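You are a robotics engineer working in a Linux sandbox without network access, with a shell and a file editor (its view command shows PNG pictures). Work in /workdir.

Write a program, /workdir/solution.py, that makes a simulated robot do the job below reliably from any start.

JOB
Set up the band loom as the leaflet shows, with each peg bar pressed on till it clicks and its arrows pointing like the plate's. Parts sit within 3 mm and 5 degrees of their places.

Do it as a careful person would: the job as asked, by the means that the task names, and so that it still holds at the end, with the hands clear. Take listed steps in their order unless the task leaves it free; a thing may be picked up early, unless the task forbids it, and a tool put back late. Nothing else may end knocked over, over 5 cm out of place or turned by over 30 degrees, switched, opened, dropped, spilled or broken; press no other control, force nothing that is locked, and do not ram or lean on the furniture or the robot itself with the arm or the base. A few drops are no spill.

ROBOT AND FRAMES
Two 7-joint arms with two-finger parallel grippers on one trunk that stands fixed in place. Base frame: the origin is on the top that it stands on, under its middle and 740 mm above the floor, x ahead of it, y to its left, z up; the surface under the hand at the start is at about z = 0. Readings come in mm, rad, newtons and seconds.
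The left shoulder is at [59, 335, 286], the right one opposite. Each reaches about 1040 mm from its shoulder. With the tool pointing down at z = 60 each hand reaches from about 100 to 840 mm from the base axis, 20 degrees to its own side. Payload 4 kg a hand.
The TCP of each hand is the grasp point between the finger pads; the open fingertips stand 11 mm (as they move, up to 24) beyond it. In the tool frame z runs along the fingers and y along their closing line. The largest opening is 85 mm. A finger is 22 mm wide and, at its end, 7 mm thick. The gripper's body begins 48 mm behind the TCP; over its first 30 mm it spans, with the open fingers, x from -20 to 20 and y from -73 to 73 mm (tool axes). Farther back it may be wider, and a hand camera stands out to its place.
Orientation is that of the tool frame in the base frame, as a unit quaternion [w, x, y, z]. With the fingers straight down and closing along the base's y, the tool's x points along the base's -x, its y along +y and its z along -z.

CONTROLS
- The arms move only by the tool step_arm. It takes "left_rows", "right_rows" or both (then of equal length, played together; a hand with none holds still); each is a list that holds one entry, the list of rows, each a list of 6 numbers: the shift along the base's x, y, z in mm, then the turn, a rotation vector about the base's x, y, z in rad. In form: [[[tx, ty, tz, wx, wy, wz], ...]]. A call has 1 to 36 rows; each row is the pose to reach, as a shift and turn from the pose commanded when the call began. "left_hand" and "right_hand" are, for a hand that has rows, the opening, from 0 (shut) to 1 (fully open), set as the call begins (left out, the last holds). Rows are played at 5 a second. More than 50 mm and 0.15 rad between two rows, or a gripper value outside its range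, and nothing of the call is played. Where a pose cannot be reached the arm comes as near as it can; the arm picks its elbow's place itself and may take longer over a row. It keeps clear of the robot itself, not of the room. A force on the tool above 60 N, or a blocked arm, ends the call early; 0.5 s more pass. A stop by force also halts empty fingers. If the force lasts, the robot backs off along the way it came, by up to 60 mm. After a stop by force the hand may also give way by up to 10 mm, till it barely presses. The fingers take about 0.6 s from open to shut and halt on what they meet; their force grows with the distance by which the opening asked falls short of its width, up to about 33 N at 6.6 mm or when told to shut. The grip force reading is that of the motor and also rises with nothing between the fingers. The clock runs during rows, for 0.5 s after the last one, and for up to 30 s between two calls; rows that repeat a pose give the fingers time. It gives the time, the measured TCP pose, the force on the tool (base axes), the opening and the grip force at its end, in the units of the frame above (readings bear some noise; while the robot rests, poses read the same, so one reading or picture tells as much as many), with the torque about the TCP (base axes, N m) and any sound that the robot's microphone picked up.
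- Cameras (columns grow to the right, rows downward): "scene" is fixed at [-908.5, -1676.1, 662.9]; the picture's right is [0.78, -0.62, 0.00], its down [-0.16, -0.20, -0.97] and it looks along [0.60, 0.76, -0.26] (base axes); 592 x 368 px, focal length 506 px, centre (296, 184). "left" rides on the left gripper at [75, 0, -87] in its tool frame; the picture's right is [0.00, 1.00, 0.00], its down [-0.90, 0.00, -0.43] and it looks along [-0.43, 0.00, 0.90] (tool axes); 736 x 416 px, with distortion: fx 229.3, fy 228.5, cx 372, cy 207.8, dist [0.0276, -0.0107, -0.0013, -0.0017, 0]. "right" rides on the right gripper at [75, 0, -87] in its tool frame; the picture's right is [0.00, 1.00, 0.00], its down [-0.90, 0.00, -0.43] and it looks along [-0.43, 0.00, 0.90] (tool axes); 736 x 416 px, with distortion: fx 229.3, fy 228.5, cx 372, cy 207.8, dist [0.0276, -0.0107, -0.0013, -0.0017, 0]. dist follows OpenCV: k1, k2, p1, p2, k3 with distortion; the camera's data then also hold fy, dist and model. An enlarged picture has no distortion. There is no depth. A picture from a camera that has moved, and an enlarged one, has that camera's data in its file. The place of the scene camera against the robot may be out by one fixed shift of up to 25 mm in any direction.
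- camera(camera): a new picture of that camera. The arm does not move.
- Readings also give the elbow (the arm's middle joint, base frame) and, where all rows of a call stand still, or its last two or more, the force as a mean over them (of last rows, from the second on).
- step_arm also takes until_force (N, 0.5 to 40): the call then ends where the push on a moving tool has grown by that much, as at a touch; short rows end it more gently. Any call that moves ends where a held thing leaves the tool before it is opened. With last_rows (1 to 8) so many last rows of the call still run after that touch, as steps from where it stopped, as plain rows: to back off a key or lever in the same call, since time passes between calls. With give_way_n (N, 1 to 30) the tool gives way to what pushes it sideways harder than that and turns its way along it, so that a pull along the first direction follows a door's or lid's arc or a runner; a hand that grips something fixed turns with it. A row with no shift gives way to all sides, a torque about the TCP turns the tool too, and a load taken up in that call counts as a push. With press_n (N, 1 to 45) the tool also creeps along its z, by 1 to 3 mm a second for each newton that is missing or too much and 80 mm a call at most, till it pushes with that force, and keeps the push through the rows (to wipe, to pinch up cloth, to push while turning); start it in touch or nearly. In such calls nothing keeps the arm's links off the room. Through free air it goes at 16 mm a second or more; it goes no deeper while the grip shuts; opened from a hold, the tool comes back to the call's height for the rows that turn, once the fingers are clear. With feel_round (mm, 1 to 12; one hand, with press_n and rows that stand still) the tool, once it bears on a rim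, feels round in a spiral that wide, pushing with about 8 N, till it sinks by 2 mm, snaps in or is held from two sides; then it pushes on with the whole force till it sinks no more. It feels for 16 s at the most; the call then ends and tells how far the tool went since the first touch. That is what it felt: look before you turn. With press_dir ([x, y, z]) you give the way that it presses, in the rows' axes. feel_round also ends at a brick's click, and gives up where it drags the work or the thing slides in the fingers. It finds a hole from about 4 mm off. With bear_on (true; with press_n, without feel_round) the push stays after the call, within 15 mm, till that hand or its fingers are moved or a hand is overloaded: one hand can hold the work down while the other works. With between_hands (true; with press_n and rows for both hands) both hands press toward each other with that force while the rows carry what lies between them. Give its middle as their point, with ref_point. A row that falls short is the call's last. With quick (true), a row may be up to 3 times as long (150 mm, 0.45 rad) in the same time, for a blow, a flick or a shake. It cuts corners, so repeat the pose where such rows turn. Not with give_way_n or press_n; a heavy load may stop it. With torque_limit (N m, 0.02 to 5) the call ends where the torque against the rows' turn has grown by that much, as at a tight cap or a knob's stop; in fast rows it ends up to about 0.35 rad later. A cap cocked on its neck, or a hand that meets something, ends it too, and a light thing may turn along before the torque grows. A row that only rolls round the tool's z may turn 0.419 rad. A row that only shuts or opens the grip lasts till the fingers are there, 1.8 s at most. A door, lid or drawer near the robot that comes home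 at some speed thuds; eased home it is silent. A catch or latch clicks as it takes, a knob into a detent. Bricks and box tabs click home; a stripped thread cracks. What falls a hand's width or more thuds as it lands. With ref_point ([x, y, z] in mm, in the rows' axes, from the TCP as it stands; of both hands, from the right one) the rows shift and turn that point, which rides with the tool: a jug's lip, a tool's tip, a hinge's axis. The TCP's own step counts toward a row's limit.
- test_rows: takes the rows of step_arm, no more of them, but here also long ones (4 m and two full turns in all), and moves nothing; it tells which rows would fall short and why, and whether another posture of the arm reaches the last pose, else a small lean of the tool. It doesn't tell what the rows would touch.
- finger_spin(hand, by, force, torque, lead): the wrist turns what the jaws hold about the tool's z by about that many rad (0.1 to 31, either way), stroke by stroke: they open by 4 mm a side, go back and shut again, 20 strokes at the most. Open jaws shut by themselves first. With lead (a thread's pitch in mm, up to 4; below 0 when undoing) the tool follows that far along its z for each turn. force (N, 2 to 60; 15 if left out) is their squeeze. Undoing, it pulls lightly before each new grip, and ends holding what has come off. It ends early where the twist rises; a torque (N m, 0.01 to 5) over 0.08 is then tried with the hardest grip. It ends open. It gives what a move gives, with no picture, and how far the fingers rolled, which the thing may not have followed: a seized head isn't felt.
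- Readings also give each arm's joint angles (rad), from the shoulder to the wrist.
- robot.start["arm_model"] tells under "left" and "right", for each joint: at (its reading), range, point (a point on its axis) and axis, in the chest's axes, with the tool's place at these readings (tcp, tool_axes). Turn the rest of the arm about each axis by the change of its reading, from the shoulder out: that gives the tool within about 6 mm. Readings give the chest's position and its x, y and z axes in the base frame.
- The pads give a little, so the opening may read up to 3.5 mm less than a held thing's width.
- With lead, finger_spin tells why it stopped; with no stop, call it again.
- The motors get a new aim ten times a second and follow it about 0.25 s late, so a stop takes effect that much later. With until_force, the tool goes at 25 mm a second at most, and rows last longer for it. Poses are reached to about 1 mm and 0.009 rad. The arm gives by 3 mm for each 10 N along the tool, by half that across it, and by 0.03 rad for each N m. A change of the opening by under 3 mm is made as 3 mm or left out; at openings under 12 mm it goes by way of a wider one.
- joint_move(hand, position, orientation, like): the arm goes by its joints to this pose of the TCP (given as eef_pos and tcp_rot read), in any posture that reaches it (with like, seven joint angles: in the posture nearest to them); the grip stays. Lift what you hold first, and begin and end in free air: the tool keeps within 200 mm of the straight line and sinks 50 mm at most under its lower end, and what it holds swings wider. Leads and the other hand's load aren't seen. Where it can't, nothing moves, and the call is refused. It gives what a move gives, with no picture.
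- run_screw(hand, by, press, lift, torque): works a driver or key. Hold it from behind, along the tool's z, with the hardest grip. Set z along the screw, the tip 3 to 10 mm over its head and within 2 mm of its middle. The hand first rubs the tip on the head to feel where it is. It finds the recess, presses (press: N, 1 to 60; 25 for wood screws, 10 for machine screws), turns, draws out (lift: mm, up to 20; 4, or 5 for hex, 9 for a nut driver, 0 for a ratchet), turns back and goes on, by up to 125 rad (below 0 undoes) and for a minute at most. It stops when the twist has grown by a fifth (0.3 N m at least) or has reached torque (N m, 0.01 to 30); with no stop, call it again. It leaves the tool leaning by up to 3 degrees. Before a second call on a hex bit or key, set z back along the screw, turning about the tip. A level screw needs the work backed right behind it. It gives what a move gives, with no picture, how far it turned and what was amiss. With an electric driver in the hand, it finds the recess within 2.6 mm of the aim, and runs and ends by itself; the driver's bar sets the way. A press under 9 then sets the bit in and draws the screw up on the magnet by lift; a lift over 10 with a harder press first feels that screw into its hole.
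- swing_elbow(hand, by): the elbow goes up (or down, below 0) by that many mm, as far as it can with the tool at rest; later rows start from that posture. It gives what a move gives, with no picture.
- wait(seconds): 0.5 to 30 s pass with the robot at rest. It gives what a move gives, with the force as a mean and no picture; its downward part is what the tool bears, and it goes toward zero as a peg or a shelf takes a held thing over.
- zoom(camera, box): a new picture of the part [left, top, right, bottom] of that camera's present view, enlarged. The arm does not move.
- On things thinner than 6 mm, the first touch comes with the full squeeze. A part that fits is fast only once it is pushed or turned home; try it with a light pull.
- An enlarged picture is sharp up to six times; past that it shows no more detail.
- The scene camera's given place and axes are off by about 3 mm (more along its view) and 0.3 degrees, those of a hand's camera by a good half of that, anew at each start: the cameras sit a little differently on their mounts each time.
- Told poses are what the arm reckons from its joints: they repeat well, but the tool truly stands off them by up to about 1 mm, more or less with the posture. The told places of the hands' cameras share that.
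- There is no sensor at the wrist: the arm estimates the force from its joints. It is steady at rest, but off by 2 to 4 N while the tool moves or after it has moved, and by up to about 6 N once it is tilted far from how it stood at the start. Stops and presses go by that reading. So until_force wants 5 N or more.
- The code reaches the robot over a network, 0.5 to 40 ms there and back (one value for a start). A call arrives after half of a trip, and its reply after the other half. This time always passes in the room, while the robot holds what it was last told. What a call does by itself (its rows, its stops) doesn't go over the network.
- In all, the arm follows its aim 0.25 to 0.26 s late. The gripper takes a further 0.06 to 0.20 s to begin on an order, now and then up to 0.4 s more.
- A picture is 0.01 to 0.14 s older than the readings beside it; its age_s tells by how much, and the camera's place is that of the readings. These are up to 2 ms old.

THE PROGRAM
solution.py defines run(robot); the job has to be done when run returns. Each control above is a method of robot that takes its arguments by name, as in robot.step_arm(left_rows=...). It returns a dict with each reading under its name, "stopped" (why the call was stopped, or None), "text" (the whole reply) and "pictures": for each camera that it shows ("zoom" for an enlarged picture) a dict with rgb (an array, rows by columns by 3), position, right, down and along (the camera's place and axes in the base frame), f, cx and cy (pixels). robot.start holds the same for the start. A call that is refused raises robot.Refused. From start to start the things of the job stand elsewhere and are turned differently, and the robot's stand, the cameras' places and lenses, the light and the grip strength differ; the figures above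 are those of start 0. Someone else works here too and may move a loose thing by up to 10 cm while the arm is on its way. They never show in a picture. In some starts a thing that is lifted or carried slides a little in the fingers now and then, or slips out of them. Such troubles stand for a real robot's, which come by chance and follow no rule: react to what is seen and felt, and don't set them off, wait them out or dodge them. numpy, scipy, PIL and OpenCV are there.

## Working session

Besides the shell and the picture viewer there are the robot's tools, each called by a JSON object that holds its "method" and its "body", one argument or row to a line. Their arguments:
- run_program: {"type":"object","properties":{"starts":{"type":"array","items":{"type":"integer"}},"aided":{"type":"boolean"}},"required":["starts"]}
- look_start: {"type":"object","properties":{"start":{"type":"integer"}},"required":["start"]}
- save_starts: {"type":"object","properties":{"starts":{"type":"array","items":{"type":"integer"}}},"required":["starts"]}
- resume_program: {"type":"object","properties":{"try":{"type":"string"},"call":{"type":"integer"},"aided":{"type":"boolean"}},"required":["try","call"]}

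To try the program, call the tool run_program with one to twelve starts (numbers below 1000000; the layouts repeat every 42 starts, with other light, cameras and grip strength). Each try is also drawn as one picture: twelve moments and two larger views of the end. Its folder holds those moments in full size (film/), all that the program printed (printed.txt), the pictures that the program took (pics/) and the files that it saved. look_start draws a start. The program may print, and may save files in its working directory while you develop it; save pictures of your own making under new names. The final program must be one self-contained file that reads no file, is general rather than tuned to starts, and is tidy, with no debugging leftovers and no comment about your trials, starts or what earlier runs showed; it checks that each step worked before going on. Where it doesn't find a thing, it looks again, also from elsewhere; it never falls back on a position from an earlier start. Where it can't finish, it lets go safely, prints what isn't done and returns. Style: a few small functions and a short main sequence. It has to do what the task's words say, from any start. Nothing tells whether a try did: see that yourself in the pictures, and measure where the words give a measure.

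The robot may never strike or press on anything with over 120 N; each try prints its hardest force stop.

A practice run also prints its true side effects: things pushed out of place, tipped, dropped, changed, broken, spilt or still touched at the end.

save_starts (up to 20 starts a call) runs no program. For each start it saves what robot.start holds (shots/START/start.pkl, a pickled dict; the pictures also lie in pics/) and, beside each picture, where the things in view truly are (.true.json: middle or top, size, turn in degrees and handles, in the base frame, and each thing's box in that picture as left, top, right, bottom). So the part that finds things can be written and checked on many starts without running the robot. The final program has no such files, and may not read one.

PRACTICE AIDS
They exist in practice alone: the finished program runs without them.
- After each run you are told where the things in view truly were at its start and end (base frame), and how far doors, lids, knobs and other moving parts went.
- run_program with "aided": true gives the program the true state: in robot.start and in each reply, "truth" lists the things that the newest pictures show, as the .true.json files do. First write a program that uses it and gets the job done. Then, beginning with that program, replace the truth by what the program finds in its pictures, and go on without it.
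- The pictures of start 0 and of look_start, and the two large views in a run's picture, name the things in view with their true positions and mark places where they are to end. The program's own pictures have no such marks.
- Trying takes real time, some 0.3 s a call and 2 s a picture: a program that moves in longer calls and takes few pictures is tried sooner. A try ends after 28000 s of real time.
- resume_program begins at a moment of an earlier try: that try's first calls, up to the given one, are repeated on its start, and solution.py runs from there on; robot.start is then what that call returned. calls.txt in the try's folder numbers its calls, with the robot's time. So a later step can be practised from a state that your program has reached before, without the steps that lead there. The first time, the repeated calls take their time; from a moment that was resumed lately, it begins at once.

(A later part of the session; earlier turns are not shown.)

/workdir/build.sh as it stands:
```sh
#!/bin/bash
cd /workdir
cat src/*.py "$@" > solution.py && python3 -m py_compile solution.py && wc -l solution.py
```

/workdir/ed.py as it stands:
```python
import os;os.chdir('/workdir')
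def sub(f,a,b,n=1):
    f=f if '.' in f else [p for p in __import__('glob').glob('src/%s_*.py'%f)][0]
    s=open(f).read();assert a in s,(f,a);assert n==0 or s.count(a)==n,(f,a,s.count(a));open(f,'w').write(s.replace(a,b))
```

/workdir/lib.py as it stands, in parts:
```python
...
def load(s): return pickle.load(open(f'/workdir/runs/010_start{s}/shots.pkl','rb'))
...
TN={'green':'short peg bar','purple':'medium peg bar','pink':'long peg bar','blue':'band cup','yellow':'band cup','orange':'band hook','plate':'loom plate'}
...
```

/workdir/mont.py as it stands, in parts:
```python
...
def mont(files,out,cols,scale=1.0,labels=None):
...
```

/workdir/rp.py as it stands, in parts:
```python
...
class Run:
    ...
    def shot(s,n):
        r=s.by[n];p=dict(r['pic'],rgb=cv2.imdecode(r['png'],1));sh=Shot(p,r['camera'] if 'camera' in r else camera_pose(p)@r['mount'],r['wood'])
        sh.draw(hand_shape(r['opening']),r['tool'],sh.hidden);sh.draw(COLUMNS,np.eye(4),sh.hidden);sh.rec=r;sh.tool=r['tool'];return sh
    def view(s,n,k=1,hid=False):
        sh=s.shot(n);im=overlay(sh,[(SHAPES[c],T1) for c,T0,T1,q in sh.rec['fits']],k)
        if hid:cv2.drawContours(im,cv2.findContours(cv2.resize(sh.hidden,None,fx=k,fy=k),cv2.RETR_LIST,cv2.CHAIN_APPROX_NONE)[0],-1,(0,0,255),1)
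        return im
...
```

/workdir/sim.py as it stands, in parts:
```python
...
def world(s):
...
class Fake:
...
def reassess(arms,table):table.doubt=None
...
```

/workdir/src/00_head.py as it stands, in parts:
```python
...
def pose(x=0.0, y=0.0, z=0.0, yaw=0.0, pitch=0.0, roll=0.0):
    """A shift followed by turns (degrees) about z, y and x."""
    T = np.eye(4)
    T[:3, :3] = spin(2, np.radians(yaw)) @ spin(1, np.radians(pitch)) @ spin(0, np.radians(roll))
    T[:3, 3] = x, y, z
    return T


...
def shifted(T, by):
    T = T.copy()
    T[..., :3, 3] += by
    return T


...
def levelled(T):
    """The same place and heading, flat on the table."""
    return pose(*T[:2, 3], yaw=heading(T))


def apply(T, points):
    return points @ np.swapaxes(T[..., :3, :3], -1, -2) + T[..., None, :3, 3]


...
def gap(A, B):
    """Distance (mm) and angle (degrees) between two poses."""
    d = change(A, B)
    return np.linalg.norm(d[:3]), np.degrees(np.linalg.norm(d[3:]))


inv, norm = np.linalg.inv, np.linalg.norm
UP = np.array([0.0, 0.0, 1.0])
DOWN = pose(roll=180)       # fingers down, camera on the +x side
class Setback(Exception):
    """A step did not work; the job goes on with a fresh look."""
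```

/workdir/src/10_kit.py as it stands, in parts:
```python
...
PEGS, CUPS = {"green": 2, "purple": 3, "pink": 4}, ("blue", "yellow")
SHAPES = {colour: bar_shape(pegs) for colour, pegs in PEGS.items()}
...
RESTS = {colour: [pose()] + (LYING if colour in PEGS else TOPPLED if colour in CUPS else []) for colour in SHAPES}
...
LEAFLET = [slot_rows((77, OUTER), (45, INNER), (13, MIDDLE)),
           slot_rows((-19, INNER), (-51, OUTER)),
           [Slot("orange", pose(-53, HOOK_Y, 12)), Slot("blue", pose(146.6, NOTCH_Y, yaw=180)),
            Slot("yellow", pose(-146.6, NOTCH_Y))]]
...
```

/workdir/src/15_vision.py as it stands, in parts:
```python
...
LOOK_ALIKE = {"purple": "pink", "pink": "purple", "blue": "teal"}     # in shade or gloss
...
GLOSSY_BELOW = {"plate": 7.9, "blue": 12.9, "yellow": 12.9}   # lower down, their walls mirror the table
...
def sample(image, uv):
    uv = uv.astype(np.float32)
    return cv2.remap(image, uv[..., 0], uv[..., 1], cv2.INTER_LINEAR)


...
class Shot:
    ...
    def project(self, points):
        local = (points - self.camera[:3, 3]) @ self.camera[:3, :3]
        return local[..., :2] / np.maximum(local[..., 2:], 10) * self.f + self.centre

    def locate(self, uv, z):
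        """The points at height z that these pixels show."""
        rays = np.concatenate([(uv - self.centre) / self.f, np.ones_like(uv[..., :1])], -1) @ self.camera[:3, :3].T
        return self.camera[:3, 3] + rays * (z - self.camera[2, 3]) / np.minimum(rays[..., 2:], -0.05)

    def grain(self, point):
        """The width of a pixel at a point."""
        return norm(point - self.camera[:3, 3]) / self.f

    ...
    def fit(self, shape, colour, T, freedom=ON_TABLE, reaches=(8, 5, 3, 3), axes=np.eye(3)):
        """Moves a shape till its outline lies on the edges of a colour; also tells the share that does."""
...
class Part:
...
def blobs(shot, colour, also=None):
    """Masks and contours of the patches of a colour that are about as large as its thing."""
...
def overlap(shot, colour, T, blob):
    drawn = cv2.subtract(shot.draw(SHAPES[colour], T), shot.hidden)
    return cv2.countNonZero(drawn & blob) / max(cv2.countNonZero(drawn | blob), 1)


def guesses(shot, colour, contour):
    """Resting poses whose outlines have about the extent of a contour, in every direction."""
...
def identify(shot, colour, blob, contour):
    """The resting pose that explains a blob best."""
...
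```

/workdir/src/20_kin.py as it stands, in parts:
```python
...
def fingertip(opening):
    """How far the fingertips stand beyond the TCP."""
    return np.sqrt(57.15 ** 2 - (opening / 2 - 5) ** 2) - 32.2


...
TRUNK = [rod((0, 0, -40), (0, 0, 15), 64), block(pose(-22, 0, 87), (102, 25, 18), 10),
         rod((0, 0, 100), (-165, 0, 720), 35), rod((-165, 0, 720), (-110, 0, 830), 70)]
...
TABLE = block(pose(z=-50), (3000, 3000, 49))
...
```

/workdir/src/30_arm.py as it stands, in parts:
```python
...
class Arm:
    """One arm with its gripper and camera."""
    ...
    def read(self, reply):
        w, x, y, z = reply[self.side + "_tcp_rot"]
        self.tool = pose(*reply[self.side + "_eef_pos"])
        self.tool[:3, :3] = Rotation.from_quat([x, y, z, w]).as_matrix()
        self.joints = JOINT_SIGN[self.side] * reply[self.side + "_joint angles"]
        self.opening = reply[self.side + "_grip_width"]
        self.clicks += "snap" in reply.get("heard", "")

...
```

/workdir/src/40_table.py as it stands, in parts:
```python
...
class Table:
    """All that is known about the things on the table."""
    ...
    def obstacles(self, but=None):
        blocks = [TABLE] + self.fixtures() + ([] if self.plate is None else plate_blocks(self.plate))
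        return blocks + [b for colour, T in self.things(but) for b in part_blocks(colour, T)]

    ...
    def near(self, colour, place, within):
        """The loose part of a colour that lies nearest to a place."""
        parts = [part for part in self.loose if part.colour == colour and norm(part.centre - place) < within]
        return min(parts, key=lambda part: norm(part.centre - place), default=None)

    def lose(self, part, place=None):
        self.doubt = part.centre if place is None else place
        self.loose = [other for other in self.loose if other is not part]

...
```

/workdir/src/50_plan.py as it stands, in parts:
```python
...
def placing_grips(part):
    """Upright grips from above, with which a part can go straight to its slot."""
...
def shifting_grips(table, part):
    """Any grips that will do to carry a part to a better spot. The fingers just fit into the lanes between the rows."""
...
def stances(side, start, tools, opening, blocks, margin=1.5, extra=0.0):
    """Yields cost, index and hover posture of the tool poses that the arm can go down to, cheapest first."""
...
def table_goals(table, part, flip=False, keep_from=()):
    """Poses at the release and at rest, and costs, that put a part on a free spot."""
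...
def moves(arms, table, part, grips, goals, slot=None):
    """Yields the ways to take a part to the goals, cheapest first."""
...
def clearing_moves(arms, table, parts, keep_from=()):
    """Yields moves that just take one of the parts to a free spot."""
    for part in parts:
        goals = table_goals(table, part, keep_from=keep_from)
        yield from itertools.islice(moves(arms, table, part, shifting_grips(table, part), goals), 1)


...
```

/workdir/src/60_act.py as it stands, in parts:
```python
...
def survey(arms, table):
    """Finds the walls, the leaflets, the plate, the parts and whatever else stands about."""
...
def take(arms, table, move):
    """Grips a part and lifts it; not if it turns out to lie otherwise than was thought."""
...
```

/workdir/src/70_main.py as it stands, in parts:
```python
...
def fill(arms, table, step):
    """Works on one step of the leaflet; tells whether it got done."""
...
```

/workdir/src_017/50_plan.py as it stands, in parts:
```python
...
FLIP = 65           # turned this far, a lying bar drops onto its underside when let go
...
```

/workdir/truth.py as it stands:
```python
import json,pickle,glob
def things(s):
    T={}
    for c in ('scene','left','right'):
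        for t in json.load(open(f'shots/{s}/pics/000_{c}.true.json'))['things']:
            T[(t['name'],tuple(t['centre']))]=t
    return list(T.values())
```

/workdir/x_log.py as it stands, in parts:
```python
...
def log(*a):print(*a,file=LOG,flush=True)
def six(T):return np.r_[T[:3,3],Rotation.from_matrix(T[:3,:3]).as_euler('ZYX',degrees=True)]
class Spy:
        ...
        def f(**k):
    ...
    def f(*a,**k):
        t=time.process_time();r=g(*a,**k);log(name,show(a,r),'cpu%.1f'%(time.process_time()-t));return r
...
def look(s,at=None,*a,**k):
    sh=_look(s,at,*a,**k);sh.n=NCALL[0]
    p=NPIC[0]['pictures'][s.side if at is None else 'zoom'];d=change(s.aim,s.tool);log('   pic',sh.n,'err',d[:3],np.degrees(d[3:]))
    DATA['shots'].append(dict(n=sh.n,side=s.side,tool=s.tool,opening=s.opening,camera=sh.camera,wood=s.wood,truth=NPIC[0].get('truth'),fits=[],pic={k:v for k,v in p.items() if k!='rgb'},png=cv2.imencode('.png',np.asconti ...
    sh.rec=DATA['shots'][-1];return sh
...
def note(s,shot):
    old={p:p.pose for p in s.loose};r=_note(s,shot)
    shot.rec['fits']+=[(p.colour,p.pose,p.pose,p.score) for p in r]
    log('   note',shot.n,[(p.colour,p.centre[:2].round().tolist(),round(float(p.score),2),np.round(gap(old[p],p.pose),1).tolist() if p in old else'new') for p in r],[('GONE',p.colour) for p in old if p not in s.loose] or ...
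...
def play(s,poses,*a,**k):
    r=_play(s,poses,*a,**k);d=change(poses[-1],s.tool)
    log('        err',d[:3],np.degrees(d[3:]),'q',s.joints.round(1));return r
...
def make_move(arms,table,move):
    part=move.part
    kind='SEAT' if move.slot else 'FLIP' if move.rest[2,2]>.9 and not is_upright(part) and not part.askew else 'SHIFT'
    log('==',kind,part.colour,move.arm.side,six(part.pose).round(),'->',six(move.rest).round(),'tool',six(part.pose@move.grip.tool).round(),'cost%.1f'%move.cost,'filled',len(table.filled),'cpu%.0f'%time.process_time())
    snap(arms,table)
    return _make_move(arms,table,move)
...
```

```bash
cd /workdir && cat > /tmp/t.py <<'EOF'
import sys;sys.path.insert(0,'/workdir')
from rp import *
rows=[]
for d in sorted(sum([glob.glob('runs/%s*'%a) for a in ('018','019','020','021')],[])):
    R=Run.__new__(Run);R.D=pickle.load(open(d+'/data.pkl','rb'));R.by={r['n']:r for r in R.D['shots']}
    for n,r in R.by.items():
        cs={c for c,T0,T1,q in r['fits'] if c in CUPS and np.array_equal(T0,T1)}
        if not cs:continue
        sh=R.shot(n);border=cv2.dilate(sh.hidden,np.ones((5,5)))
        for c in cs:
            B=[b for b in blobs(sh,c,LOOK_ALIKE.get(c)) if not (b[0]&border).any()]
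            if not B:continue
            b=max(B,key=lambda b:identify(sh,c,*b).score);P=sh.locate(b[1].mean(0),13)
            t=min([t for t in r['truth'] if t['name']==TN[c]],key=lambda t:norm(t['centre']-P),default=None)
            if t is None:continue
            g=sh.grain(P);reach=int(2+4/g)
            F=[sh.fit(SHAPES[c],c,T,reaches=(reach,reach//2+1,3)) for T in guesses(sh,c,b[1])]
            F=[(overlap(sh,c,T,b[0]),q,T[2,2]>.9,norm(Part(c,T).centre-t['centre'])) for T,q in F]
            u=max([f for f in F if f[2]],default=(0,0,0,0));o=max([f for f in F if not f[2]],default=(0,0,0,0))
            rows.append((g,t.get('tilt',0),u[0]-o[0],u[1]-o[1],u[3],max(F,key=lambda f:f[0]+.1*f[1])[3]))
            if rows[-1][2]<.012 or u[3]>5:print(d[5:],n,c,np.array(rows[-1]).round(3).tolist())
print(len(rows))
EOF
python3 /tmp/t.py
```

```text
018_start7 27 blue [0.579, 0.0, -0.004, 0.45, 0.559, 0.559]
019_start36 321 blue [0.616, 0.0, 0.025, 0.205, 10.273, 10.273]
020_start10 14 blue [0.52, 0.0, 0.021, 0.208, 10.663, 10.663]
020_start10 15 blue [0.6, 0.0, 0.022, 0.145, 10.462, 10.462]
020_start13 30 blue [0.588, 0.0, 0.001, 0.639, 2.923, 2.923]
020_start13 842 yellow [0.531, 180.0, -0.928, -0.746, 0.0, 4.161]
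020_start13 844 yellow [0.362, 180.0, -0.011, 0.432, 1.004, 1.004]
020_start14 35 blue [0.563, 0.0, -0.008, 0.405, 1.317, 1.317]
021_start10 13 blue [0.523, 0.0, 0.023, 0.191, 10.68, 10.68]
021_start10 14 blue [0.604, 0.0, 0.022, 0.162, 10.395, 10.395]
021_start10 824 yellow [0.526, 180.0, -0.908, -0.733, 0.0, 2.881]
021_start10 827 yellow [0.358, 180.0, -0.946, -0.614, 0.0, 0.893]
021_start14 38 blue [0.56, 0.0, -0.002, 0.371, 1.448, 1.448]
021_start14 1017 yellow [0.528, 180.0, -0.049, -0.203, 1.75, 1.408]
021_start14 1019 yellow [0.36, 180.0, -0.034, 0.224, 0.576, 1.218]
142
```

```bash
cd /workdir && cat > /tmp/e.py <<'EOF'
from ed import sub
sub('15','''            sure = (points - T[:3, 3]) @ T[:3, 2] > GLOSSY_BELOW.get(colour, -np.inf)
''','''            heights = (points - T[:3, 3]) @ T[:3, 2] if T[2, 2] > 0.9 else points[:, 2]
            sure = heights > GLOSSY_BELOW.get(colour, -np.inf)
''')
EOF
python3 /tmp/e.py; cat > t_rim.py <<'EOF'
from rp import *
import sys
def rim(shot,T):
    inward=np.arange(0.25,7,0.5)
    out=[]
    for yaw,half in((0,21.9),(90,26.9),(180,21.9),(270,26.9)):
        g=np.array([[(half-d,y,25.2) for d in inward] for y in range(-14,15,2)])
        L=np.log(sample(shot.rgb,shot.project(apply(levelled(T)@pose(yaw=yaw),g))).sum(2)+12).mean(0)
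        out.append((np.maximum.accumulate(L)-L).max())
    return np.array(out)
if __name__=='__main__':
  rows=[]
  for d in sorted(sum([glob.glob('runs/%s*'%a) for a in sys.argv[1:]],[])):
    R=Run.__new__(Run);R.D=pickle.load(open(d+'/data.pkl','rb'));R.by={r['n']:r for r in R.D['shots']}
    for n,r in R.by.items():
        cs={c for c,T0,T1,q in r['fits'] if c in CUPS and np.array_equal(T0,T1)}
        if not cs:continue
        sh=R.shot(n);border=cv2.dilate(sh.hidden,np.ones((5,5)))
        for c in cs:
            F=[identify(sh,c,*b) for b in blobs(sh,c,LOOK_ALIKE.get(c)) if not (b[0]&border).any()]
            p=max(F,key=lambda p:p.score,default=None)
            if p is None:continue
            t=min([t for t in r['truth'] if t['name']==TN[c]],key=lambda t:norm(t['centre']-p.centre),default=None)
            if t is None or abs(p.pose[2,2])<.9:continue
            rows.append((rim(sh,p.pose).max(),t.get('tilt',0),p.grain,p.pose[2,2],c=='blue',n,np.sort(rim(sh,p.pose))[-2]))
  rows=np.array(sorted(rows));print(rows[:16]);print(rows[rows[:,1]>90][:,0].max(),np.percentile(rows[rows[:,1]<90][:,0],(0,5,50)))
EOF
python3 t_rim.py 018 019 020 021
```

```text
[[   0.07  180.      0.51   -1.      0.    824.      0.06]
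 [   0.08  180.      0.52   -1.      0.    842.      0.03]
 [   0.08  180.      0.35   -1.      0.    844.      0.06]
 [   0.09  180.      0.35   -1.      0.    827.      0.06]
 [   0.17  180.      0.35   -1.      0.   1019.      0.03]
 [   0.24  180.      0.52   -1.      0.   1017.      0.02]
 [   0.95    0.      0.37    1.      1.    232.      0.81]
 [   0.98    0.      0.4     1.      0.     80.      0.74]
 [   1.      0.      0.35    1.      0.    835.      0.86]
 [   1.03    0.      0.35   -1.      1.    625.      0.96]
 [   1.05    0.      0.37    1.      0.    564.      1.04]
 [   1.07    0.      0.35    1.      1.    589.      1.06]
 [   1.07    0.      0.41    1.      1.    165.      0.78]
 [   1.11    0.      0.34    1.      1.    789.      1.03]
 [   1.11    0.      0.39    1.      0.    989.      0.85]
 [   1.11    0.      0.35    1.      1.    891.      0.99]]
0.23683977127075195 [0.95 1.1  1.42]
```

```bash
cd /workdir && cat > /tmp/e.py <<'EOF'
from ed import sub
sub('15','found[:2 + len(RESTS[colour]) * 3 // 2]','found[:6 if colour in PEGS else 12]')
sub('15','''def identify(shot, colour, blob, contour):''','''def fits_rim(shot, T):
    """Whether a cup's top looks as its pose has it: an open top has a bright rim with a dark wall inside."""
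    lines = np.array([[(-inward, y, 25.2) for inward in np.arange(0.25, 7, 0.5)] for y in range(-14, 15, 2)])
    sides = [levelled(T) @ pose(yaw=90 * k) @ pose(21.9 + 5 * (k % 2)) for k in range(4)]
    light = np.array([np.log(sample(shot.rgb, shot.project(apply(side, lines))).sum(2) + 12).mean(0) for side in sides])
    is_open = (np.maximum.accumulate(light, 1) - light).max() > 0.55
    return abs(T[2, 2]) < 0.9 or is_open == (T[2, 2] > 0)


def identify(shot, colour, blob, contour):''')
sub('15','''    best, agreed = max(fits, key''','''    if colour in CUPS:
        fits = [fit for fit in fits if fits_rim(shot, fit[0])] or fits
    best, agreed = max(fits, key''')
EOF
python3 /tmp/e.py; sed -i 's/fits_rim/agrees_with_rim/g' src/15_vision.py; python3 t_cup.py 018 019 020 021;  cut -c1-100 sim.out | grep -v ' ok '; wc -l sim.out
```

```text
019_start36 321 blue g0.61 tilt 0 0 err10.3 s0.85
020_start10 14 blue g0.52 tilt 0 0 err10.7 s0.88
020_start10 15 blue g0.60 tilt 0 0 err10.5 s0.87
020_start13 842 yellow g0.52 tilt 180 180 err2.0 s0.95
020_start13 844 yellow g0.35 tilt 180 180 err1.0 s0.95
021_start10 13 blue g0.52 tilt 0 0 err10.7 s0.88
021_start10 14 blue g0.60 tilt 0 0 err10.4 s0.87
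021_start10 824 yellow g0.51 tilt 180 180 err1.2 s0.94
021_start10 827 yellow g0.35 tilt 180 180 err0.4 s0.94
021_start14 1017 yellow g0.52 tilt 180 180 err1.6 s0.97
021_start14 1019 yellow g0.35 tilt 180 180 err0.6 s0.94
142 [[0.34 0.45 0.88]
 [0.5  1.08 0.95]
 [0.63 2.58 0.97]] 11.921178888
37 FAIL w545 l1 t539 jm4 cpu21 ......S..SS.S.S.DDD [('pink', [149.0, -403.0, -72.0])] 
42 sim.out
```

```bash
cd /workdir && cat > x_exp.py <<'EOF'

def tr(name):
    return [(t['centre'],t['yaw'],t.get('tilt')) for t in TRUTH[0] or() if t['name']==name]
def peek(arms,table,part,tag):
    g=placing_grips(part);arm=go_over(arms,table,arms,[part.pose@x.tool for x in g],26,but=part)
    part.grain=np.inf;table.note(arm.look(part.centre))
    sh=arm.look(apply(part.pose,np.array([[90,0,6.5]]))[0],30);sh.rec['hook']=part.pose;log('!! PEEK',tag,sh.n,six(part.pose).round(1),tr('band hook'))
def roll(arms,table,part,sense,force,dist):
    tools=[part.pose@pose(0,-5.5*sense,13+fingertip(0),yaw=yaw)@DOWN for yaw in(90,-90)]
    arm=go_over(arms,table,arms,tools,0,but=part)
    tool=min(tools,key=lambda T:gap(T,arm.aim)[1])
    arm.play([shifted(tool,8*UP)]);arm.play([shifted(tool,-1*UP)],step=3,until_force=5)
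    arm.play([arm.aim]*3+[shifted(arm.aim,dist*sense*part.pose[:3,1])],step=3,press_n=force)
    arm.play([shifted(arm.aim,60*UP)]);part.pose=part.pose@pose(0,dist/2*sense)
def hook(table):return [p for p in table.loose if p.colour=='orange'][0]
_go_over=go_over;N=Counter();RND=np.random.default_rng(1)
def go_over(arms,table,choice,tools,opening,margin=1.5,but=None):
    arm=choice[0]
    if arm.load and margin==0 and arm.load.colour in CUPS and N[arm.load.colour]<3:
        N[arm.load.colour]+=1;k=N[arm.load.colour]
        arm.play([shifted(arm.aim,(0,0,15))@(pose(pitch=45) if k==1 else pose(pitch=-40) if k==3 else pose(roll=45))]);log('!! INJECT',arm.load.colour,k)
        arm.play([arm.aim],85);raise Setback('injected')
    return _go_over(arms,table,choice,tools,opening,margin,but)
def _run(robot):
    arms,table=[Arm(robot,'left'),Arm(robot,'right')],Table();survey(arms,table)
    try:
        part=hook(table);m=next(clearing_moves(arms,table,[part]));make_move(arms,table,m);peek(arms,table,part,'start')
        for sense,force,dist in((1,4,22),(1,8,22),(-1,6,24),(-1,6,20)):
            roll(arms,table,part,sense,force,dist);peek(arms,table,part,'roll %s'%[sense,force,dist])
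        for k in range(5):
            part=hook(table);m=next(moves(arms,table,part,placing_grips(part),table_goals(table,part)))
            if not take(arms,table,m):continue
            m.arm.play([shifted(m.arm.aim,np.r_[RND.normal(0,15,2),0])],35);m.arm.load=None
            table.lose(part);reassess(arms,table);peek(arms,table,hook(table),'drop')
    except (Setback,IndexError,StopIteration) as e:log('!! FAIL',repr(e))
    print(fill(arms,table,LEAFLET[2][1:]));log('!! END',tr('band cup'))
EOF
./build.sh x_log.py x_exp.py; python3 - <<'EOF'
import sys;sys.path.insert(0,'/workdir')
from sim import *
tb=world(37);print(tb.plate[:2,3]);rob=Fake();arms=[Arm(rob,'left'),Arm(rob,'right')]
p=tb.near('pink',np.array([149,-403,8]),40);tb.loose=[p]
G=shifting_grips(tb,p);print(six(p.pose),len(G),len(table_goals(tb,p)),[len(list(stances('right',arms[1].joints,np.array([p.pose@g.tool for g in G]),30,b))) for b in(tb.obstacles(p),[TABLE]+TRUNK)])
EOF
```

```text
1857 solution.py
[325.   0.]
[ 149.36 -402.98    8.    -72.      0.     90.  ] 294 612 [0, 34]
```

{"method": "run_program", "body": {
  "starts": [18,19,22],
  "aided": true
}}

```text
start 18: the program ran to its end; ended at 583 s after 408 calls; force stops 0; side effects: none; picture: runs/022_start18/film.png
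truly, at the start (base frame, mm): loom plate middle [383.0, 54.0, 11.0], turned -92.0 degrees; band cup middle [305.0, 248.0, 13.0], turned 93.0 degrees; band cup middle [237.0, 23.0, 13.0], turned -86.0 degrees; band hook middle [78.0, -125.0, 7.0], turned 175.0 degrees; short peg bar middle [349.0, -182.0, 8.0], turned 0.0 degrees; long peg bar middle [87.0, 67.0, 8.0], turned 48.0 degrees; medium peg bar middle [277.0, -314.0, 8.0], turned 83.0 degrees; medium peg bar middle [217.0, -194.0, 8.0], turned 177.0 degrees; medium peg bar middle [230.0, 145.0, 8.0], turned -129.0 degrees; long peg bar middle [351.0, -285.0, 8.0], turned 73.0 degrees; short peg bar middle [513.0, -329.0, 8.0], turned 130.0 degrees; long peg bar middle [140.0, 160.0, 8.0], turned 159.0 degrees; medium peg bar middle [442.0, 289.0, 8.0], turned 98.0 degrees; medium peg bar middle [255.0, 470.0, 8.0], turned 24.0 degrees; medium peg bar middle [451.0, 472.0, 8.0], turned -117.0 degrees; short peg bar middle [202.0, 364.0, 8.0], turned -161.0 degrees
truly, at the end (base frame, mm): loom plate middle [384.0, 55.0, 11.0], turned -92.0 degrees; band cup middle [366.0, 278.0, 13.0], turned 120.0 degrees; band cup middle [392.0, -87.0, 13.0], turned -92.0 degrees; band hook middle [197.0, -90.0, 7.0], turned 174.0 degrees; short peg bar middle [349.0, -182.0, 8.0], turned 0.0 degrees; long peg bar middle [87.0, 67.0, 8.0], turned 48.0 degrees; medium peg bar middle [277.0, -314.0, 8.0], turned 83.0 degrees; medium peg bar middle [217.0, -194.0, 8.0], turned 177.0 degrees; medium peg bar middle [228.0, 160.0, 8.0], turned -149.0 degrees; long peg bar middle [351.0, -285.0, 8.0], turned 73.0 degrees; short peg bar middle [513.0, -329.0, 8.0], turned 130.0 degrees; long peg bar middle [140.0, 160.0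, 8.0], turned 159.0 degrees; medium peg bar middle [442.0, 289.0, 8.0], turned 98.0 degrees; medium peg bar middle [255.0, 470.0, 8.0], turned 24.0 degrees; medium peg bar middle [451.0, 472.0, 8.0], turned -117.0 degrees; short peg bar middle [202.0, 364.0, 8.0], turned -161.0 degrees
Setback: injected
Setback: the part is not where it was
Setback: the part is not where it was
Setback: the grip missed
solution.py:1691: UserWarning: Gimbal lock detected. Setting third angle to zero since it is not possible to uniquely determine all angles.
  make_move(arms, table, move)
Setback: injected
Setback: injected
Setback: injected
Setback: the grip missed
Setback: the part is not where it was
Setback: the grip missed
Setback: injected
False

start 19: the program ran to its end; ended at 773 s after 492 calls; force stops 0; side effects: none; picture: runs/022_start19/film.png
truly, at the start (base frame, mm): loom plate middle [352.0, 127.0, 11.0], turned -85.0 degrees; band cup middle [360.0, 424.0, 13.0], turned 59.0 degrees; band cup middle [232.0, -153.0, 13.0], turned -170.0 degrees; band hook middle [203.0, 190.0, 7.0], turned -90.0 degrees; short peg bar middle [432.0, -75.0, 8.0], turned 94.0 degrees; long peg bar middle [131.0, 89.0, 8.0], turned -123.0 degrees; short peg bar middle [520.0, -269.0, 8.0], turned 4.0 degrees; medium peg bar middle [356.0, -100.0, 8.0], turned -144.0 degrees; medium peg bar middle [318.0, -231.0, 8.0], turned 162.0 degrees; medium peg bar middle [172.0, 348.0, 8.0], turned -7.0 degrees; long peg bar middle [98.0, -28.0, 8.0], turned -39.0 degrees; short peg bar middle [251.0, -43.0, 8.0], turned 165.0 degrees; long peg bar middle [455.0, 414.0, 8.0], turned -137.0 degrees; medium peg bar middle [310.0, 600.0, 8.0], turned -115.0 degrees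; medium peg bar middle [201.0, 463.0, 8.0], turned -83.0 degrees; short peg bar middle [314.0, 334.0, 8.0], turned 137.0 degrees
truly, at the end (base frame, mm): loom plate middle [352.0, 127.0, 11.0], turned -85.0 degrees; band cup middle [353.0, 270.0, 13.0], turned 95.0 degrees; band cup middle [377.0, -13.0, 13.0], turned -85.0 degrees; band hook middle [205.0, 165.0, 7.0], turned -64.0 degrees; long peg bar middle [131.0, 89.0, 8.0], turned -123.0 degrees; short peg bar middle [524.0, -290.0, 8.0], turned 9.0 degrees; medium peg bar middle [318.0, -231.0, 8.0], turned 162.0 degrees; medium peg bar middle [172.0, 348.0, 8.0], turned -7.0 degrees; long peg bar middle [98.0, -28.0, 8.0], turned -39.0 degrees; short peg bar middle [251.0, -43.0, 8.0], turned 165.0 degrees; long peg bar middle [455.0, 414.0, 8.0], turned -137.0 degrees; medium peg bar middle [310.0, 600.0, 8.0], turned -115.0 degrees; medium peg bar middle [225.0, 568.0, 8.0], turned -26.0 degrees; medium peg bar middle [201.0, 463.0, 8.0], turned -83.0 degrees; short peg bar middle [326.0, 336.0, 13.0], turned 94.0 degrees; long peg bar middle [130.0, 457.0, 8.0], turned 119.0 degrees
Setback: injected
solution.py:1691: UserWarning: Gimbal lock detected. Setting third angle to zero since it is not possible to uniquely determine all angles.
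  make_move(arms, table, move)
Setback: injected
Setback: the part is not where it was
Setback: injected
Setback: the part is not where it was
Setback: injected
Setback: injected
Setback: injected
True

start 22: the program ran to its end; ended at 410 s after 251 calls; force stops 0; side effects: none; picture: runs/022_start22/film.png
truly, at the start (base frame, mm): loom plate middle [373.0, -46.0, 11.0], turned -88.0 degrees; band cup middle [469.0, 139.0, 13.0], turned -49.0 degrees; band cup middle [549.0, -343.0, 13.0], turned -173.0 degrees; band hook middle [242.0, -80.0, 7.0], turned -93.0 degrees; short peg bar middle [248.0, -449.0, 8.0], turned 134.0 degrees; long peg bar middle [260.0, -253.0, 8.0], turned -122.0 degrees; short peg bar middle [430.0, -228.0, 8.0], turned -13.0 degrees; medium peg bar middle [141.0, -89.0, 8.0], turned -175.0 degrees; medium peg bar middle [418.0, -420.0, 8.0], turned -124.0 degrees; medium peg bar middle [351.0, 193.0, 8.0], turned -93.0 degrees; long peg bar middle [90.0, -223.0, 8.0], turned 42.0 degrees; short peg bar middle [170.0, -331.0, 8.0], turned -32.0 degrees; long peg bar middle [211.0, 116.0, 8.0], turned -94.0 degrees; medium peg bar middle [253.0, 269.0, 8.0], turned 166.0 degrees; medium peg bar middle [413.0, 237.0, 8.0], turned 152.0 degrees; medium peg bar middle [159.0, 281.0, 8.0], turned -71.0 degrees
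truly, at the end (base frame, mm): loom plate middle [373.0, -46.0, 11.0], turned -88.0 degrees; band cup middle [381.0, 96.0, 19.0], turned 92.0 degrees; band cup middle [575.0, -349.0, 13.0], turned -159.0 degrees; band hook middle [247.0, -81.0, 7.0], turned -93.0 degrees; short peg bar middle [248.0, -449.0, 8.0], turned 134.0 degrees; long peg bar middle [260.0, -253.0, 8.0], turned -122.0 degrees; short peg bar middle [304.0, -319.0, 8.0], turned -13.0 degrees; medium peg bar middle [141.0, -89.0, 8.0], turned -175.0 degrees; medium peg bar middle [418.0, -420.0, 8.0], turned -124.0 degrees; medium peg bar middle [349.0, 193.0, 8.0], turned -90.0 degrees; long peg bar middle [90.0, -223.0, 8.0], turned 42.0 degrees; short peg bar middle [170.0, -331.0, 8.0], turned -32.0 degrees; long peg bar middle [211.0, 116.0, 8.0], turned -94.0 degrees; medium peg bar middle [253.0, 269.0, 8.0], turned 166.0 degrees; medium peg bar middle [428.0, 296.0, 8.0], turned 160.0 degrees; medium peg bar middle [159.0, 281.0, 8.0], turned -71.0 degrees
Setback: the grip missed
Setback: the part is not where it was
Setback: injected
solution.py:1691: UserWarning: Gimbal lock detected. Setting third angle to zero since it is not possible to uniquely determine all angles.
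  make_move(arms, table, move)
Setback: the part is not where it was
Setback: injected
Setback: injected
False
```

```bash
cd /workdir && for s in 18 19 22; do echo "--- $s"; grep '^!! [PFIE]\|^==\|^identify\|^!! SETB' runs/022_start$s/log.txt | sed "s/np.float64//g; s/ cost.*//; s/\['make_move.*//; s/  */ /g; s/\. / /g; s/array//; s/ tool \[[^]]*\]//" | cut -c1-125; done; grep -B3 -A0 'press_n' runs/022_start19/log.txt | grep '#' | head -6 | cut -c1-150
```

```text
--- 18
== SHIFT orange left [ 106 -125 -0 176 0 -0.] -> [205 -95 0 176 0 -0.]
!! PEEK start 48 [204.9 -95.3 -0 175.5 -0 -0 ] [([177.0, -94.0, 7.0], 176.0, 0)]
!! PEEK roll [1, 4, 22] 56 [ 203.4 -115.7 -0 175.5 0 0 ] [([176.0, -114.0, 7.0], 176.0, 0)]
!! PEEK roll [1, 8, 22] 64 [ 202.7 -137.4 -0 175.6 0 -0 ] [([175.0, -136.0, 7.0], 176.0, 0)]
!! PEEK roll [-1, 6, 24] 72 [ 204.5 -114.4 -0 175.5 0 0 ] [([177.0, -113.0, 7.0], 175.0, 0)]
!! PEEK roll [-1, 6, 20] 80 [205.8 -98.4 -0 175.7 0 0 ] [([178.0, -97.0, 7.0], 176.0, 0)]
!! PEEK drop 98 [209.4 -93.2 -0 176.3 -0 -0 ] [([181.0, -92.0, 7.0], 176.0, 0)]
!! PEEK drop 113 [ 210.4 -103.8 -0 176.2 -0 -0 ] [([182.0, -103.0, 7.0], 176.0, 0)]
!! PEEK drop 128 [223.6 -99.1 -0 172.7 0 0 ] [([195.0, -96.0, 7.0], 173.0, 0)]
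!! PEEK drop 143 [221.2 -94.4 -0 172.8 -0 -0 ] [([193.0, -92.0, 7.0], 173.0, 0)]
!! PEEK drop 158 [225.8 -89.8 -0 172.5 -0 0 ] [([198.0, -87.0, 7.0], 172.0, 0)]
== SEAT blue right [238 17 -0 94 0 -0.] -> [391 -92 0 88 0 0.]
!! INJECT blue 1
!! SETBACK injected 
== SHIFT blue right [ 222 143 25 -75 -0 -180.] -> [ 225 57 25 -15 -0 -180.]
== FLIP blue right [216 142 27 -73 -0 -90.] -> [235 37 0 30 0 0.]
!! SETBACK the part is not where it was 
== SHIFT blue left [ 220 143 25 -70 0 -180.] -> [ 233 59 25 -130 0 -180.]
!! SETBACK the part is not where it was 
== SHIFT blue right [ 221 140 25 -76 -0 -180.] -> [ 225 57 25 -16 -0 -180.]
!! SETBACK the grip missed 
== SHIFT blue right [ 220 142 25 -72 0 -180.] -> [ 225 57 25 -12 0 -180.]
== SHIFT blue right [ 199 144 25 -7 -0 -180.] -> [247 56 22 0 -90 0.]
== FLIP blue right [247 56 22 0 -90 0.] -> [244 56 0 -0 0 -0.]
== FLIP blue right [243 47 27 90 0 -90.] -> [244 66 0 150 0 -0.]
== SEAT blue right [244 66 0 150 0 -0.] -> [390 -91 0 88 0 0.]
!! INJECT blue 2
!! SETBACK injected 
== SHIFT blue right [257 68 0 102 0 -0.] -> [233 -24 0 132 0 -0.]
== SEAT blue right [233 -24 0 132 0 -0.] -> [390 -92 0 88 0 0.]
!! INJECT blue 3
!! SETBACK injected 
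== SHIFT blue right [ 206 -52 0 -176 -0 -0.] -> [ 283 -149 0 124 -0 -0.]
== SEAT blue right [ 283 -149 0 124 -0 -0.] -> [391 -92 0 88 0 0.]
== SEAT yellow right [304 254 0 -87 0 -0.] -> [402 201 0 -92 0 0.]
!! INJECT yellow 1
!! SETBACK injected 
== SEAT yellow left [ 324 337 0 -138 0 -0.] -> [403 201 0 -92 0 0.]
!! SETBACK the grip missed 
== SEAT yellow left [ 329 334 0 -145 0 0.] -> [401 202 0 -92 0 0.]
== SHIFT yellow left [319 326 27 -46 0 -90.] -> [317 276 27 -46 0 -90.]
!! SETBACK the part is not where it was 
== SEAT yellow left [ 322 332 0 -140 0 -0.] -> [403 201 0 -92 0 0.]
== SHIFT yellow left [319 325 27 -45 -0 -90.] -> [318 274 27 -45 -0 -90.]
== FLIP yellow right [337 340 22 -94 90 39.] -> [337 268 0 120 -0 -0.]
== FLIP yellow right [328 327 27 119 -0 -90.] -> [294 291 0 60 0 0.]
!! SETBACK the grip missed 
== FLIP yellow right [321 331 27 123 -0 -90.] -> [294 291 0 60 0 0.]
== FLIP yellow right [ 323 348 27 -158 0 -90.] -> [361 275 0 -60 0 -0.]
== SEAT yellow right [361 275 0 -60 0 -0.] -> [402 201 0 -92 0 0.]
== SEAT yellow right [370 279 0 -61 -0 0.] -> [402 201 0 -92 0 0.]
!! INJECT yellow 2
!! SETBACK injected 
!! END [([366.0, 278.0, 13.0], 120.0, 0), ([392.0, -87.0, 13.0], -92.0, 0)]
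--- 19
== SHIFT orange right [204 219 -0 -90 -0 0.] -> [180 176 0 -60 -0 0.]
!! PEEK start 60 [180 176.1 -0 -60.3 0 0 ] [([194.0, 153.0, 7.0], -60.0, 0)]
!! PEEK roll [1, 4, 22] 68 [189.5 181.5 -0 -60.3 0 0 ] [([213.0, 164.0, 7.0], -60.0, 0)]
!! PEEK roll [1, 8, 22] 76 [199.1 187 -0 -60.3 0 0 ] [([226.0, 173.0, 7.0], -68.0, 0)]
!! PEEK roll [-1, 6, 24] 84 [188.7 181 -0 -60.3 0 0 ] [([206.0, 161.0, 7.0], -68.0, 0)]
!! PEEK roll [-1, 6, 20] 92 [180 176.1 -0 -60.3 0 0 ] [([189.0, 152.0, 7.0], -68.0, 0)]
!! PEEK drop 109 [183.1 187.6 -0 -69 0 0 ] [([194.0, 163.0, 7.0], -69.0, 0)]
!! PEEK drop 126 [188.9 168.3 -0 -70.3 0 0 ] [([199.0, 143.0, 7.0], -70.0, 0)]
!! PEEK drop 141 [195.2 172 -0 -67.8 0 -0 ] [([207.0, 147.0, 7.0], -68.0, 0)]
!! PEEK drop 157 [188.5 183.9 -0 -62.2 0 0 ] [([202.0, 160.0, 7.0], -62.0, 0)]
!! PEEK drop 174 [191.8 188.7 -0 -64.3 0 0 ] [([205.0, 165.0, 7.0], -64.0, 0)]
== SEAT blue left [ 227 -155 -0 10 0 -0.] -> [377 -19 0 95 0 0.]
!! INJECT blue 1
!! SETBACK injected 
== SHIFT blue right [ 359 -135 25 176 0 180.] -> [ 410 -149 25 176 0 180.]
== SHIFT blue left [ 410 -149 25 176 0 180.] -> [ 414 -134 22 60 -90 0.]
== FLIP blue left [ 414 -134 22 60 -90 0.] -> [ 462 -136 0 60 -0 0.]
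== SEAT blue right [ 462 -136 0 60 -0 0.] -> [377 -19 0 95 0 0.]
== SEAT blue right [ 457 -144 0 60 -0 -0.] -> [377 -19 0 95 0 0.]
!! INJECT blue 2
!! SETBACK injected 
== SHIFT blue right [ 465 -135 25 -32 -0 -180.] -> [ 546 -160 22 120 -90 0.]
== FLIP blue right [ 546 -160 22 120 -90 0.] -> [ 555 -161 0 90 0 0.]
!! SETBACK the part is not where it was 
== FLIP blue right [ 545 -162 22 123 -90 0.] -> [ 505 -135 0 90 -0 -0.]
== SEAT blue right [ 505 -135 0 90 -0 -0.] -> [376 -19 0 94 0 0.]
== SEAT blue right [ 505 -145 0 89 -0 -0.] -> [376 -19 0 94 0 0.]
!! INJECT blue 3
!! SETBACK injected 
== SHIFT blue right [ 507 -267 22 -80 -90 0.] -> [ 413 -158 22 -50 -90 0.]
== SHIFT blue right [ 506 -257 25 98 0 180.] -> [ 408 -152 25 128 0 180.]
== SHIFT blue right [ 408 -152 25 128 0 180.] -> [ 414 -163 22 120 -90 180.]
== SHIFT blue right [ 392 -116 25 -59 -0 -180.] -> [ 402 -144 25 -59 -0 -180.]
== SHIFT blue right [ 402 -144 25 -59 -0 -180.] -> [ 405 -131 22 90 -90 0.]
== FLIP blue right [ 405 -131 22 90 -90 0.] -> [ 355 -160 0 90 0 0.]
!! SETBACK the part is not where it was 
== FLIP blue right [ 406 -135 22 67 -90 22.] -> [ 355 -160 0 90 0 -0.]
== SEAT blue right [ 355 -160 0 90 0 -0.] -> [376 -19 0 94 0 0.]
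== SEAT blue right [ 356 -170 0 90 -0 -0.] -> [376 -19 0 94 0 0.]
== SEAT yellow left [ 364 428 0 -121 -0 0.] -> [354 274 0 -85 0 0.]
!! INJECT yellow 1
!! SETBACK injected 
== SHIFT yellow left [ 293 317 25 59 0 -180.] -> [264 317 22 60 -90 0.]
== SEAT yellow right [277 337 0 52 0 -0.] -> [354 274 0 -85 0 0.]
!! INJECT yellow 2
!! SETBACK injected 
== SEAT yellow right [281 329 0 35 -0 -0.] -> [353 274 0 -86 0 0.]
!! INJECT yellow 3
!! SETBACK injected 
== SEAT yellow right [282 330 0 32 -0 -0.] -> [353 273 0 -86 0 0.]
!! END [([353.0, 270.0, 13.0], 95.0, 0), ([377.0, -13.0, 13.0], -85.0, 0)]
--- 22
== SHIFT orange left [242 -52 -0 -93 0 0.] -> [ 205 -170 0 -93 0 0.]
!! PEEK start 39 [242.4 -52.6 -0 87.2 -0 0 ] [([242.0, -80.0, 7.0], -93.0, 0)]
!! PEEK roll [1, 4, 22] 47 [221.6 -51.2 -0 -92.9 -0 -0 ] [([221.0, -79.0, 7.0], -93.0, 0)]
!! PEEK roll [1, 8, 22] 55 [242.3 -52.8 -0 87.1 0 -0 ] [([242.0, -80.0, 7.0], -93.0, 0)]
!! PEEK roll [-1, 6, 24] 63 [266.4 -54.9 -0 -93 -0 0 ] [([266.0, -82.0, 7.0], -93.0, 0)]
!! FAIL Setback('the place is out of reach')
== SHIFT purple left [406 224 8 152 0 90.] -> [424 294 8 152 0 90.]
== SHIFT green left [ 432 -214 8 -14 0 90.] -> [ 308 -308 8 -14 0 90.]
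== SHIFT blue right [ 526 -338 27 -91 -0 -90.] -> [ 403 -257 27 -151 -0 -90.]
== SHIFT blue right [ 544 -344 -0 8 -0 0.] -> [ 450 -268 0 -22 -0 0.]
!! SETBACK the grip missed 
== SHIFT blue right [ 543 -343 -0 7 0 0.] -> [ 406 -277 0 97 0 0.]
!! SETBACK the part is not where it was 
== SHIFT green right [ 371 102 8 -180 0 90.] -> [ 255 191 8 -180 0 90.]
== SEAT yellow right [472 134 -0 132 0 -0.] -> [380 101 0 -88 0 0.]
!! INJECT yellow 1
!! SETBACK injected 
== SHIFT yellow left [ 391 234 25 -40 0 -180.] -> [ 426 207 25 -40 0 -180.]
== SHIFT yellow left [ 426 207 25 -40 0 -180.] -> [430 187 22 -90 -90 0.]
== FLIP yellow left [430 187 22 -90 -90 0.] -> [430 190 0 -90 -0 -0.]
!! SETBACK the part is not where it was 
== FLIP yellow left [431 188 22 -90 -90 0.] -> [405 240 0 -90 0 -0.]
== SEAT yellow left [405 240 0 -90 0 -0.] -> [380 101 0 -88 0 0.]
== SEAT yellow left [406 250 0 -89 -0 -0.] -> [380 101 0 -88 0 0.]
!! INJECT yellow 2
!! SETBACK injected 
== SEAT yellow left [419 250 0 -89 0 0.] -> [380 101 0 -88 0 0.]
!! INJECT yellow 3
!! SETBACK injected 
== SEAT yellow left [401 343 0 -88 0 0.] -> [380 101 0 -88 0 0.]
!! END [([381.0, 96.0, 19.0], 92.0, 12), ([575.0, -349.0, 13.0], -159.0, 0)]
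  #63 t63.4 step_ r n4 {'until_force': 5} [175.3 173.9  36.8] F [0.3 1.4 1.8] w 0.0 33.0  
  #64 t66.2 step_ r n11 {'press_n': 4} [193.9 184.6  36.8] F [-0.6  0.8  4.4] w 0.0 31.3  
  #71 t75.7 step_ r n4 {'until_force': 5} [185.5 178.8  37.1] F [1.4 0.9 3. ] w 0.0 31.0  
  #72 t78.4 step_ r n11 {'press_n': 8} [202.2 191.   36.8] F [-3.1 -1.7 10.6] w 0.0 31.1  
  #79 t87.9 step_ r n4 {'until_force': 5} [203.7 190.5  37. ] F [0.5 1.  1.8] w 0.0 33.2  
  #80 t90.6 step_ r n11 {'press_n': 6} [184.4 179.5  36.9] F [1.6 1.4 5.2] w 0.0 30.9  
```

```bash
cd /workdir && cat > /tmp/t.py <<'EOF'
import sys;sys.path.insert(0,'/workdir')
from rp import *
import re
def firstpic(name,pat,k=0,j=0):
    R=Run(name);L=open(R.dir+'/log.txt').read()
    blk=[b for b in re.split(r'\n(?===)',L) if re.match(pat,b)][k]
    n=int(re.findall(r'   pic (\d+)',blk)[j]);return R.view(n,1,True),'%s %d'%(name[-2:],n)
I=[firstpic('022_start22','== SHIFT orange'),(Run('022_start19').view(67,1,True),'19 67'),firstpic('022_start22','== SHIFT blue'),firstpic('022_start22','== SHIFT blue',1),firstpic('022_start22','== SEAT yellow',-1,-1),
 firstpic('022_start18','== SHIFT blue',0),firstpic('022_start18','== FLIP blue',0),firstpic('022_start18','== SEAT yellow left',0),firstpic('022_start18','== SEAT yellow left',1)]
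mont([a for a,b in I],'v/a.png',3,0.7,[b for a,b in I])
EOF
python3 /tmp/t.py
```

```text
(no output)
```

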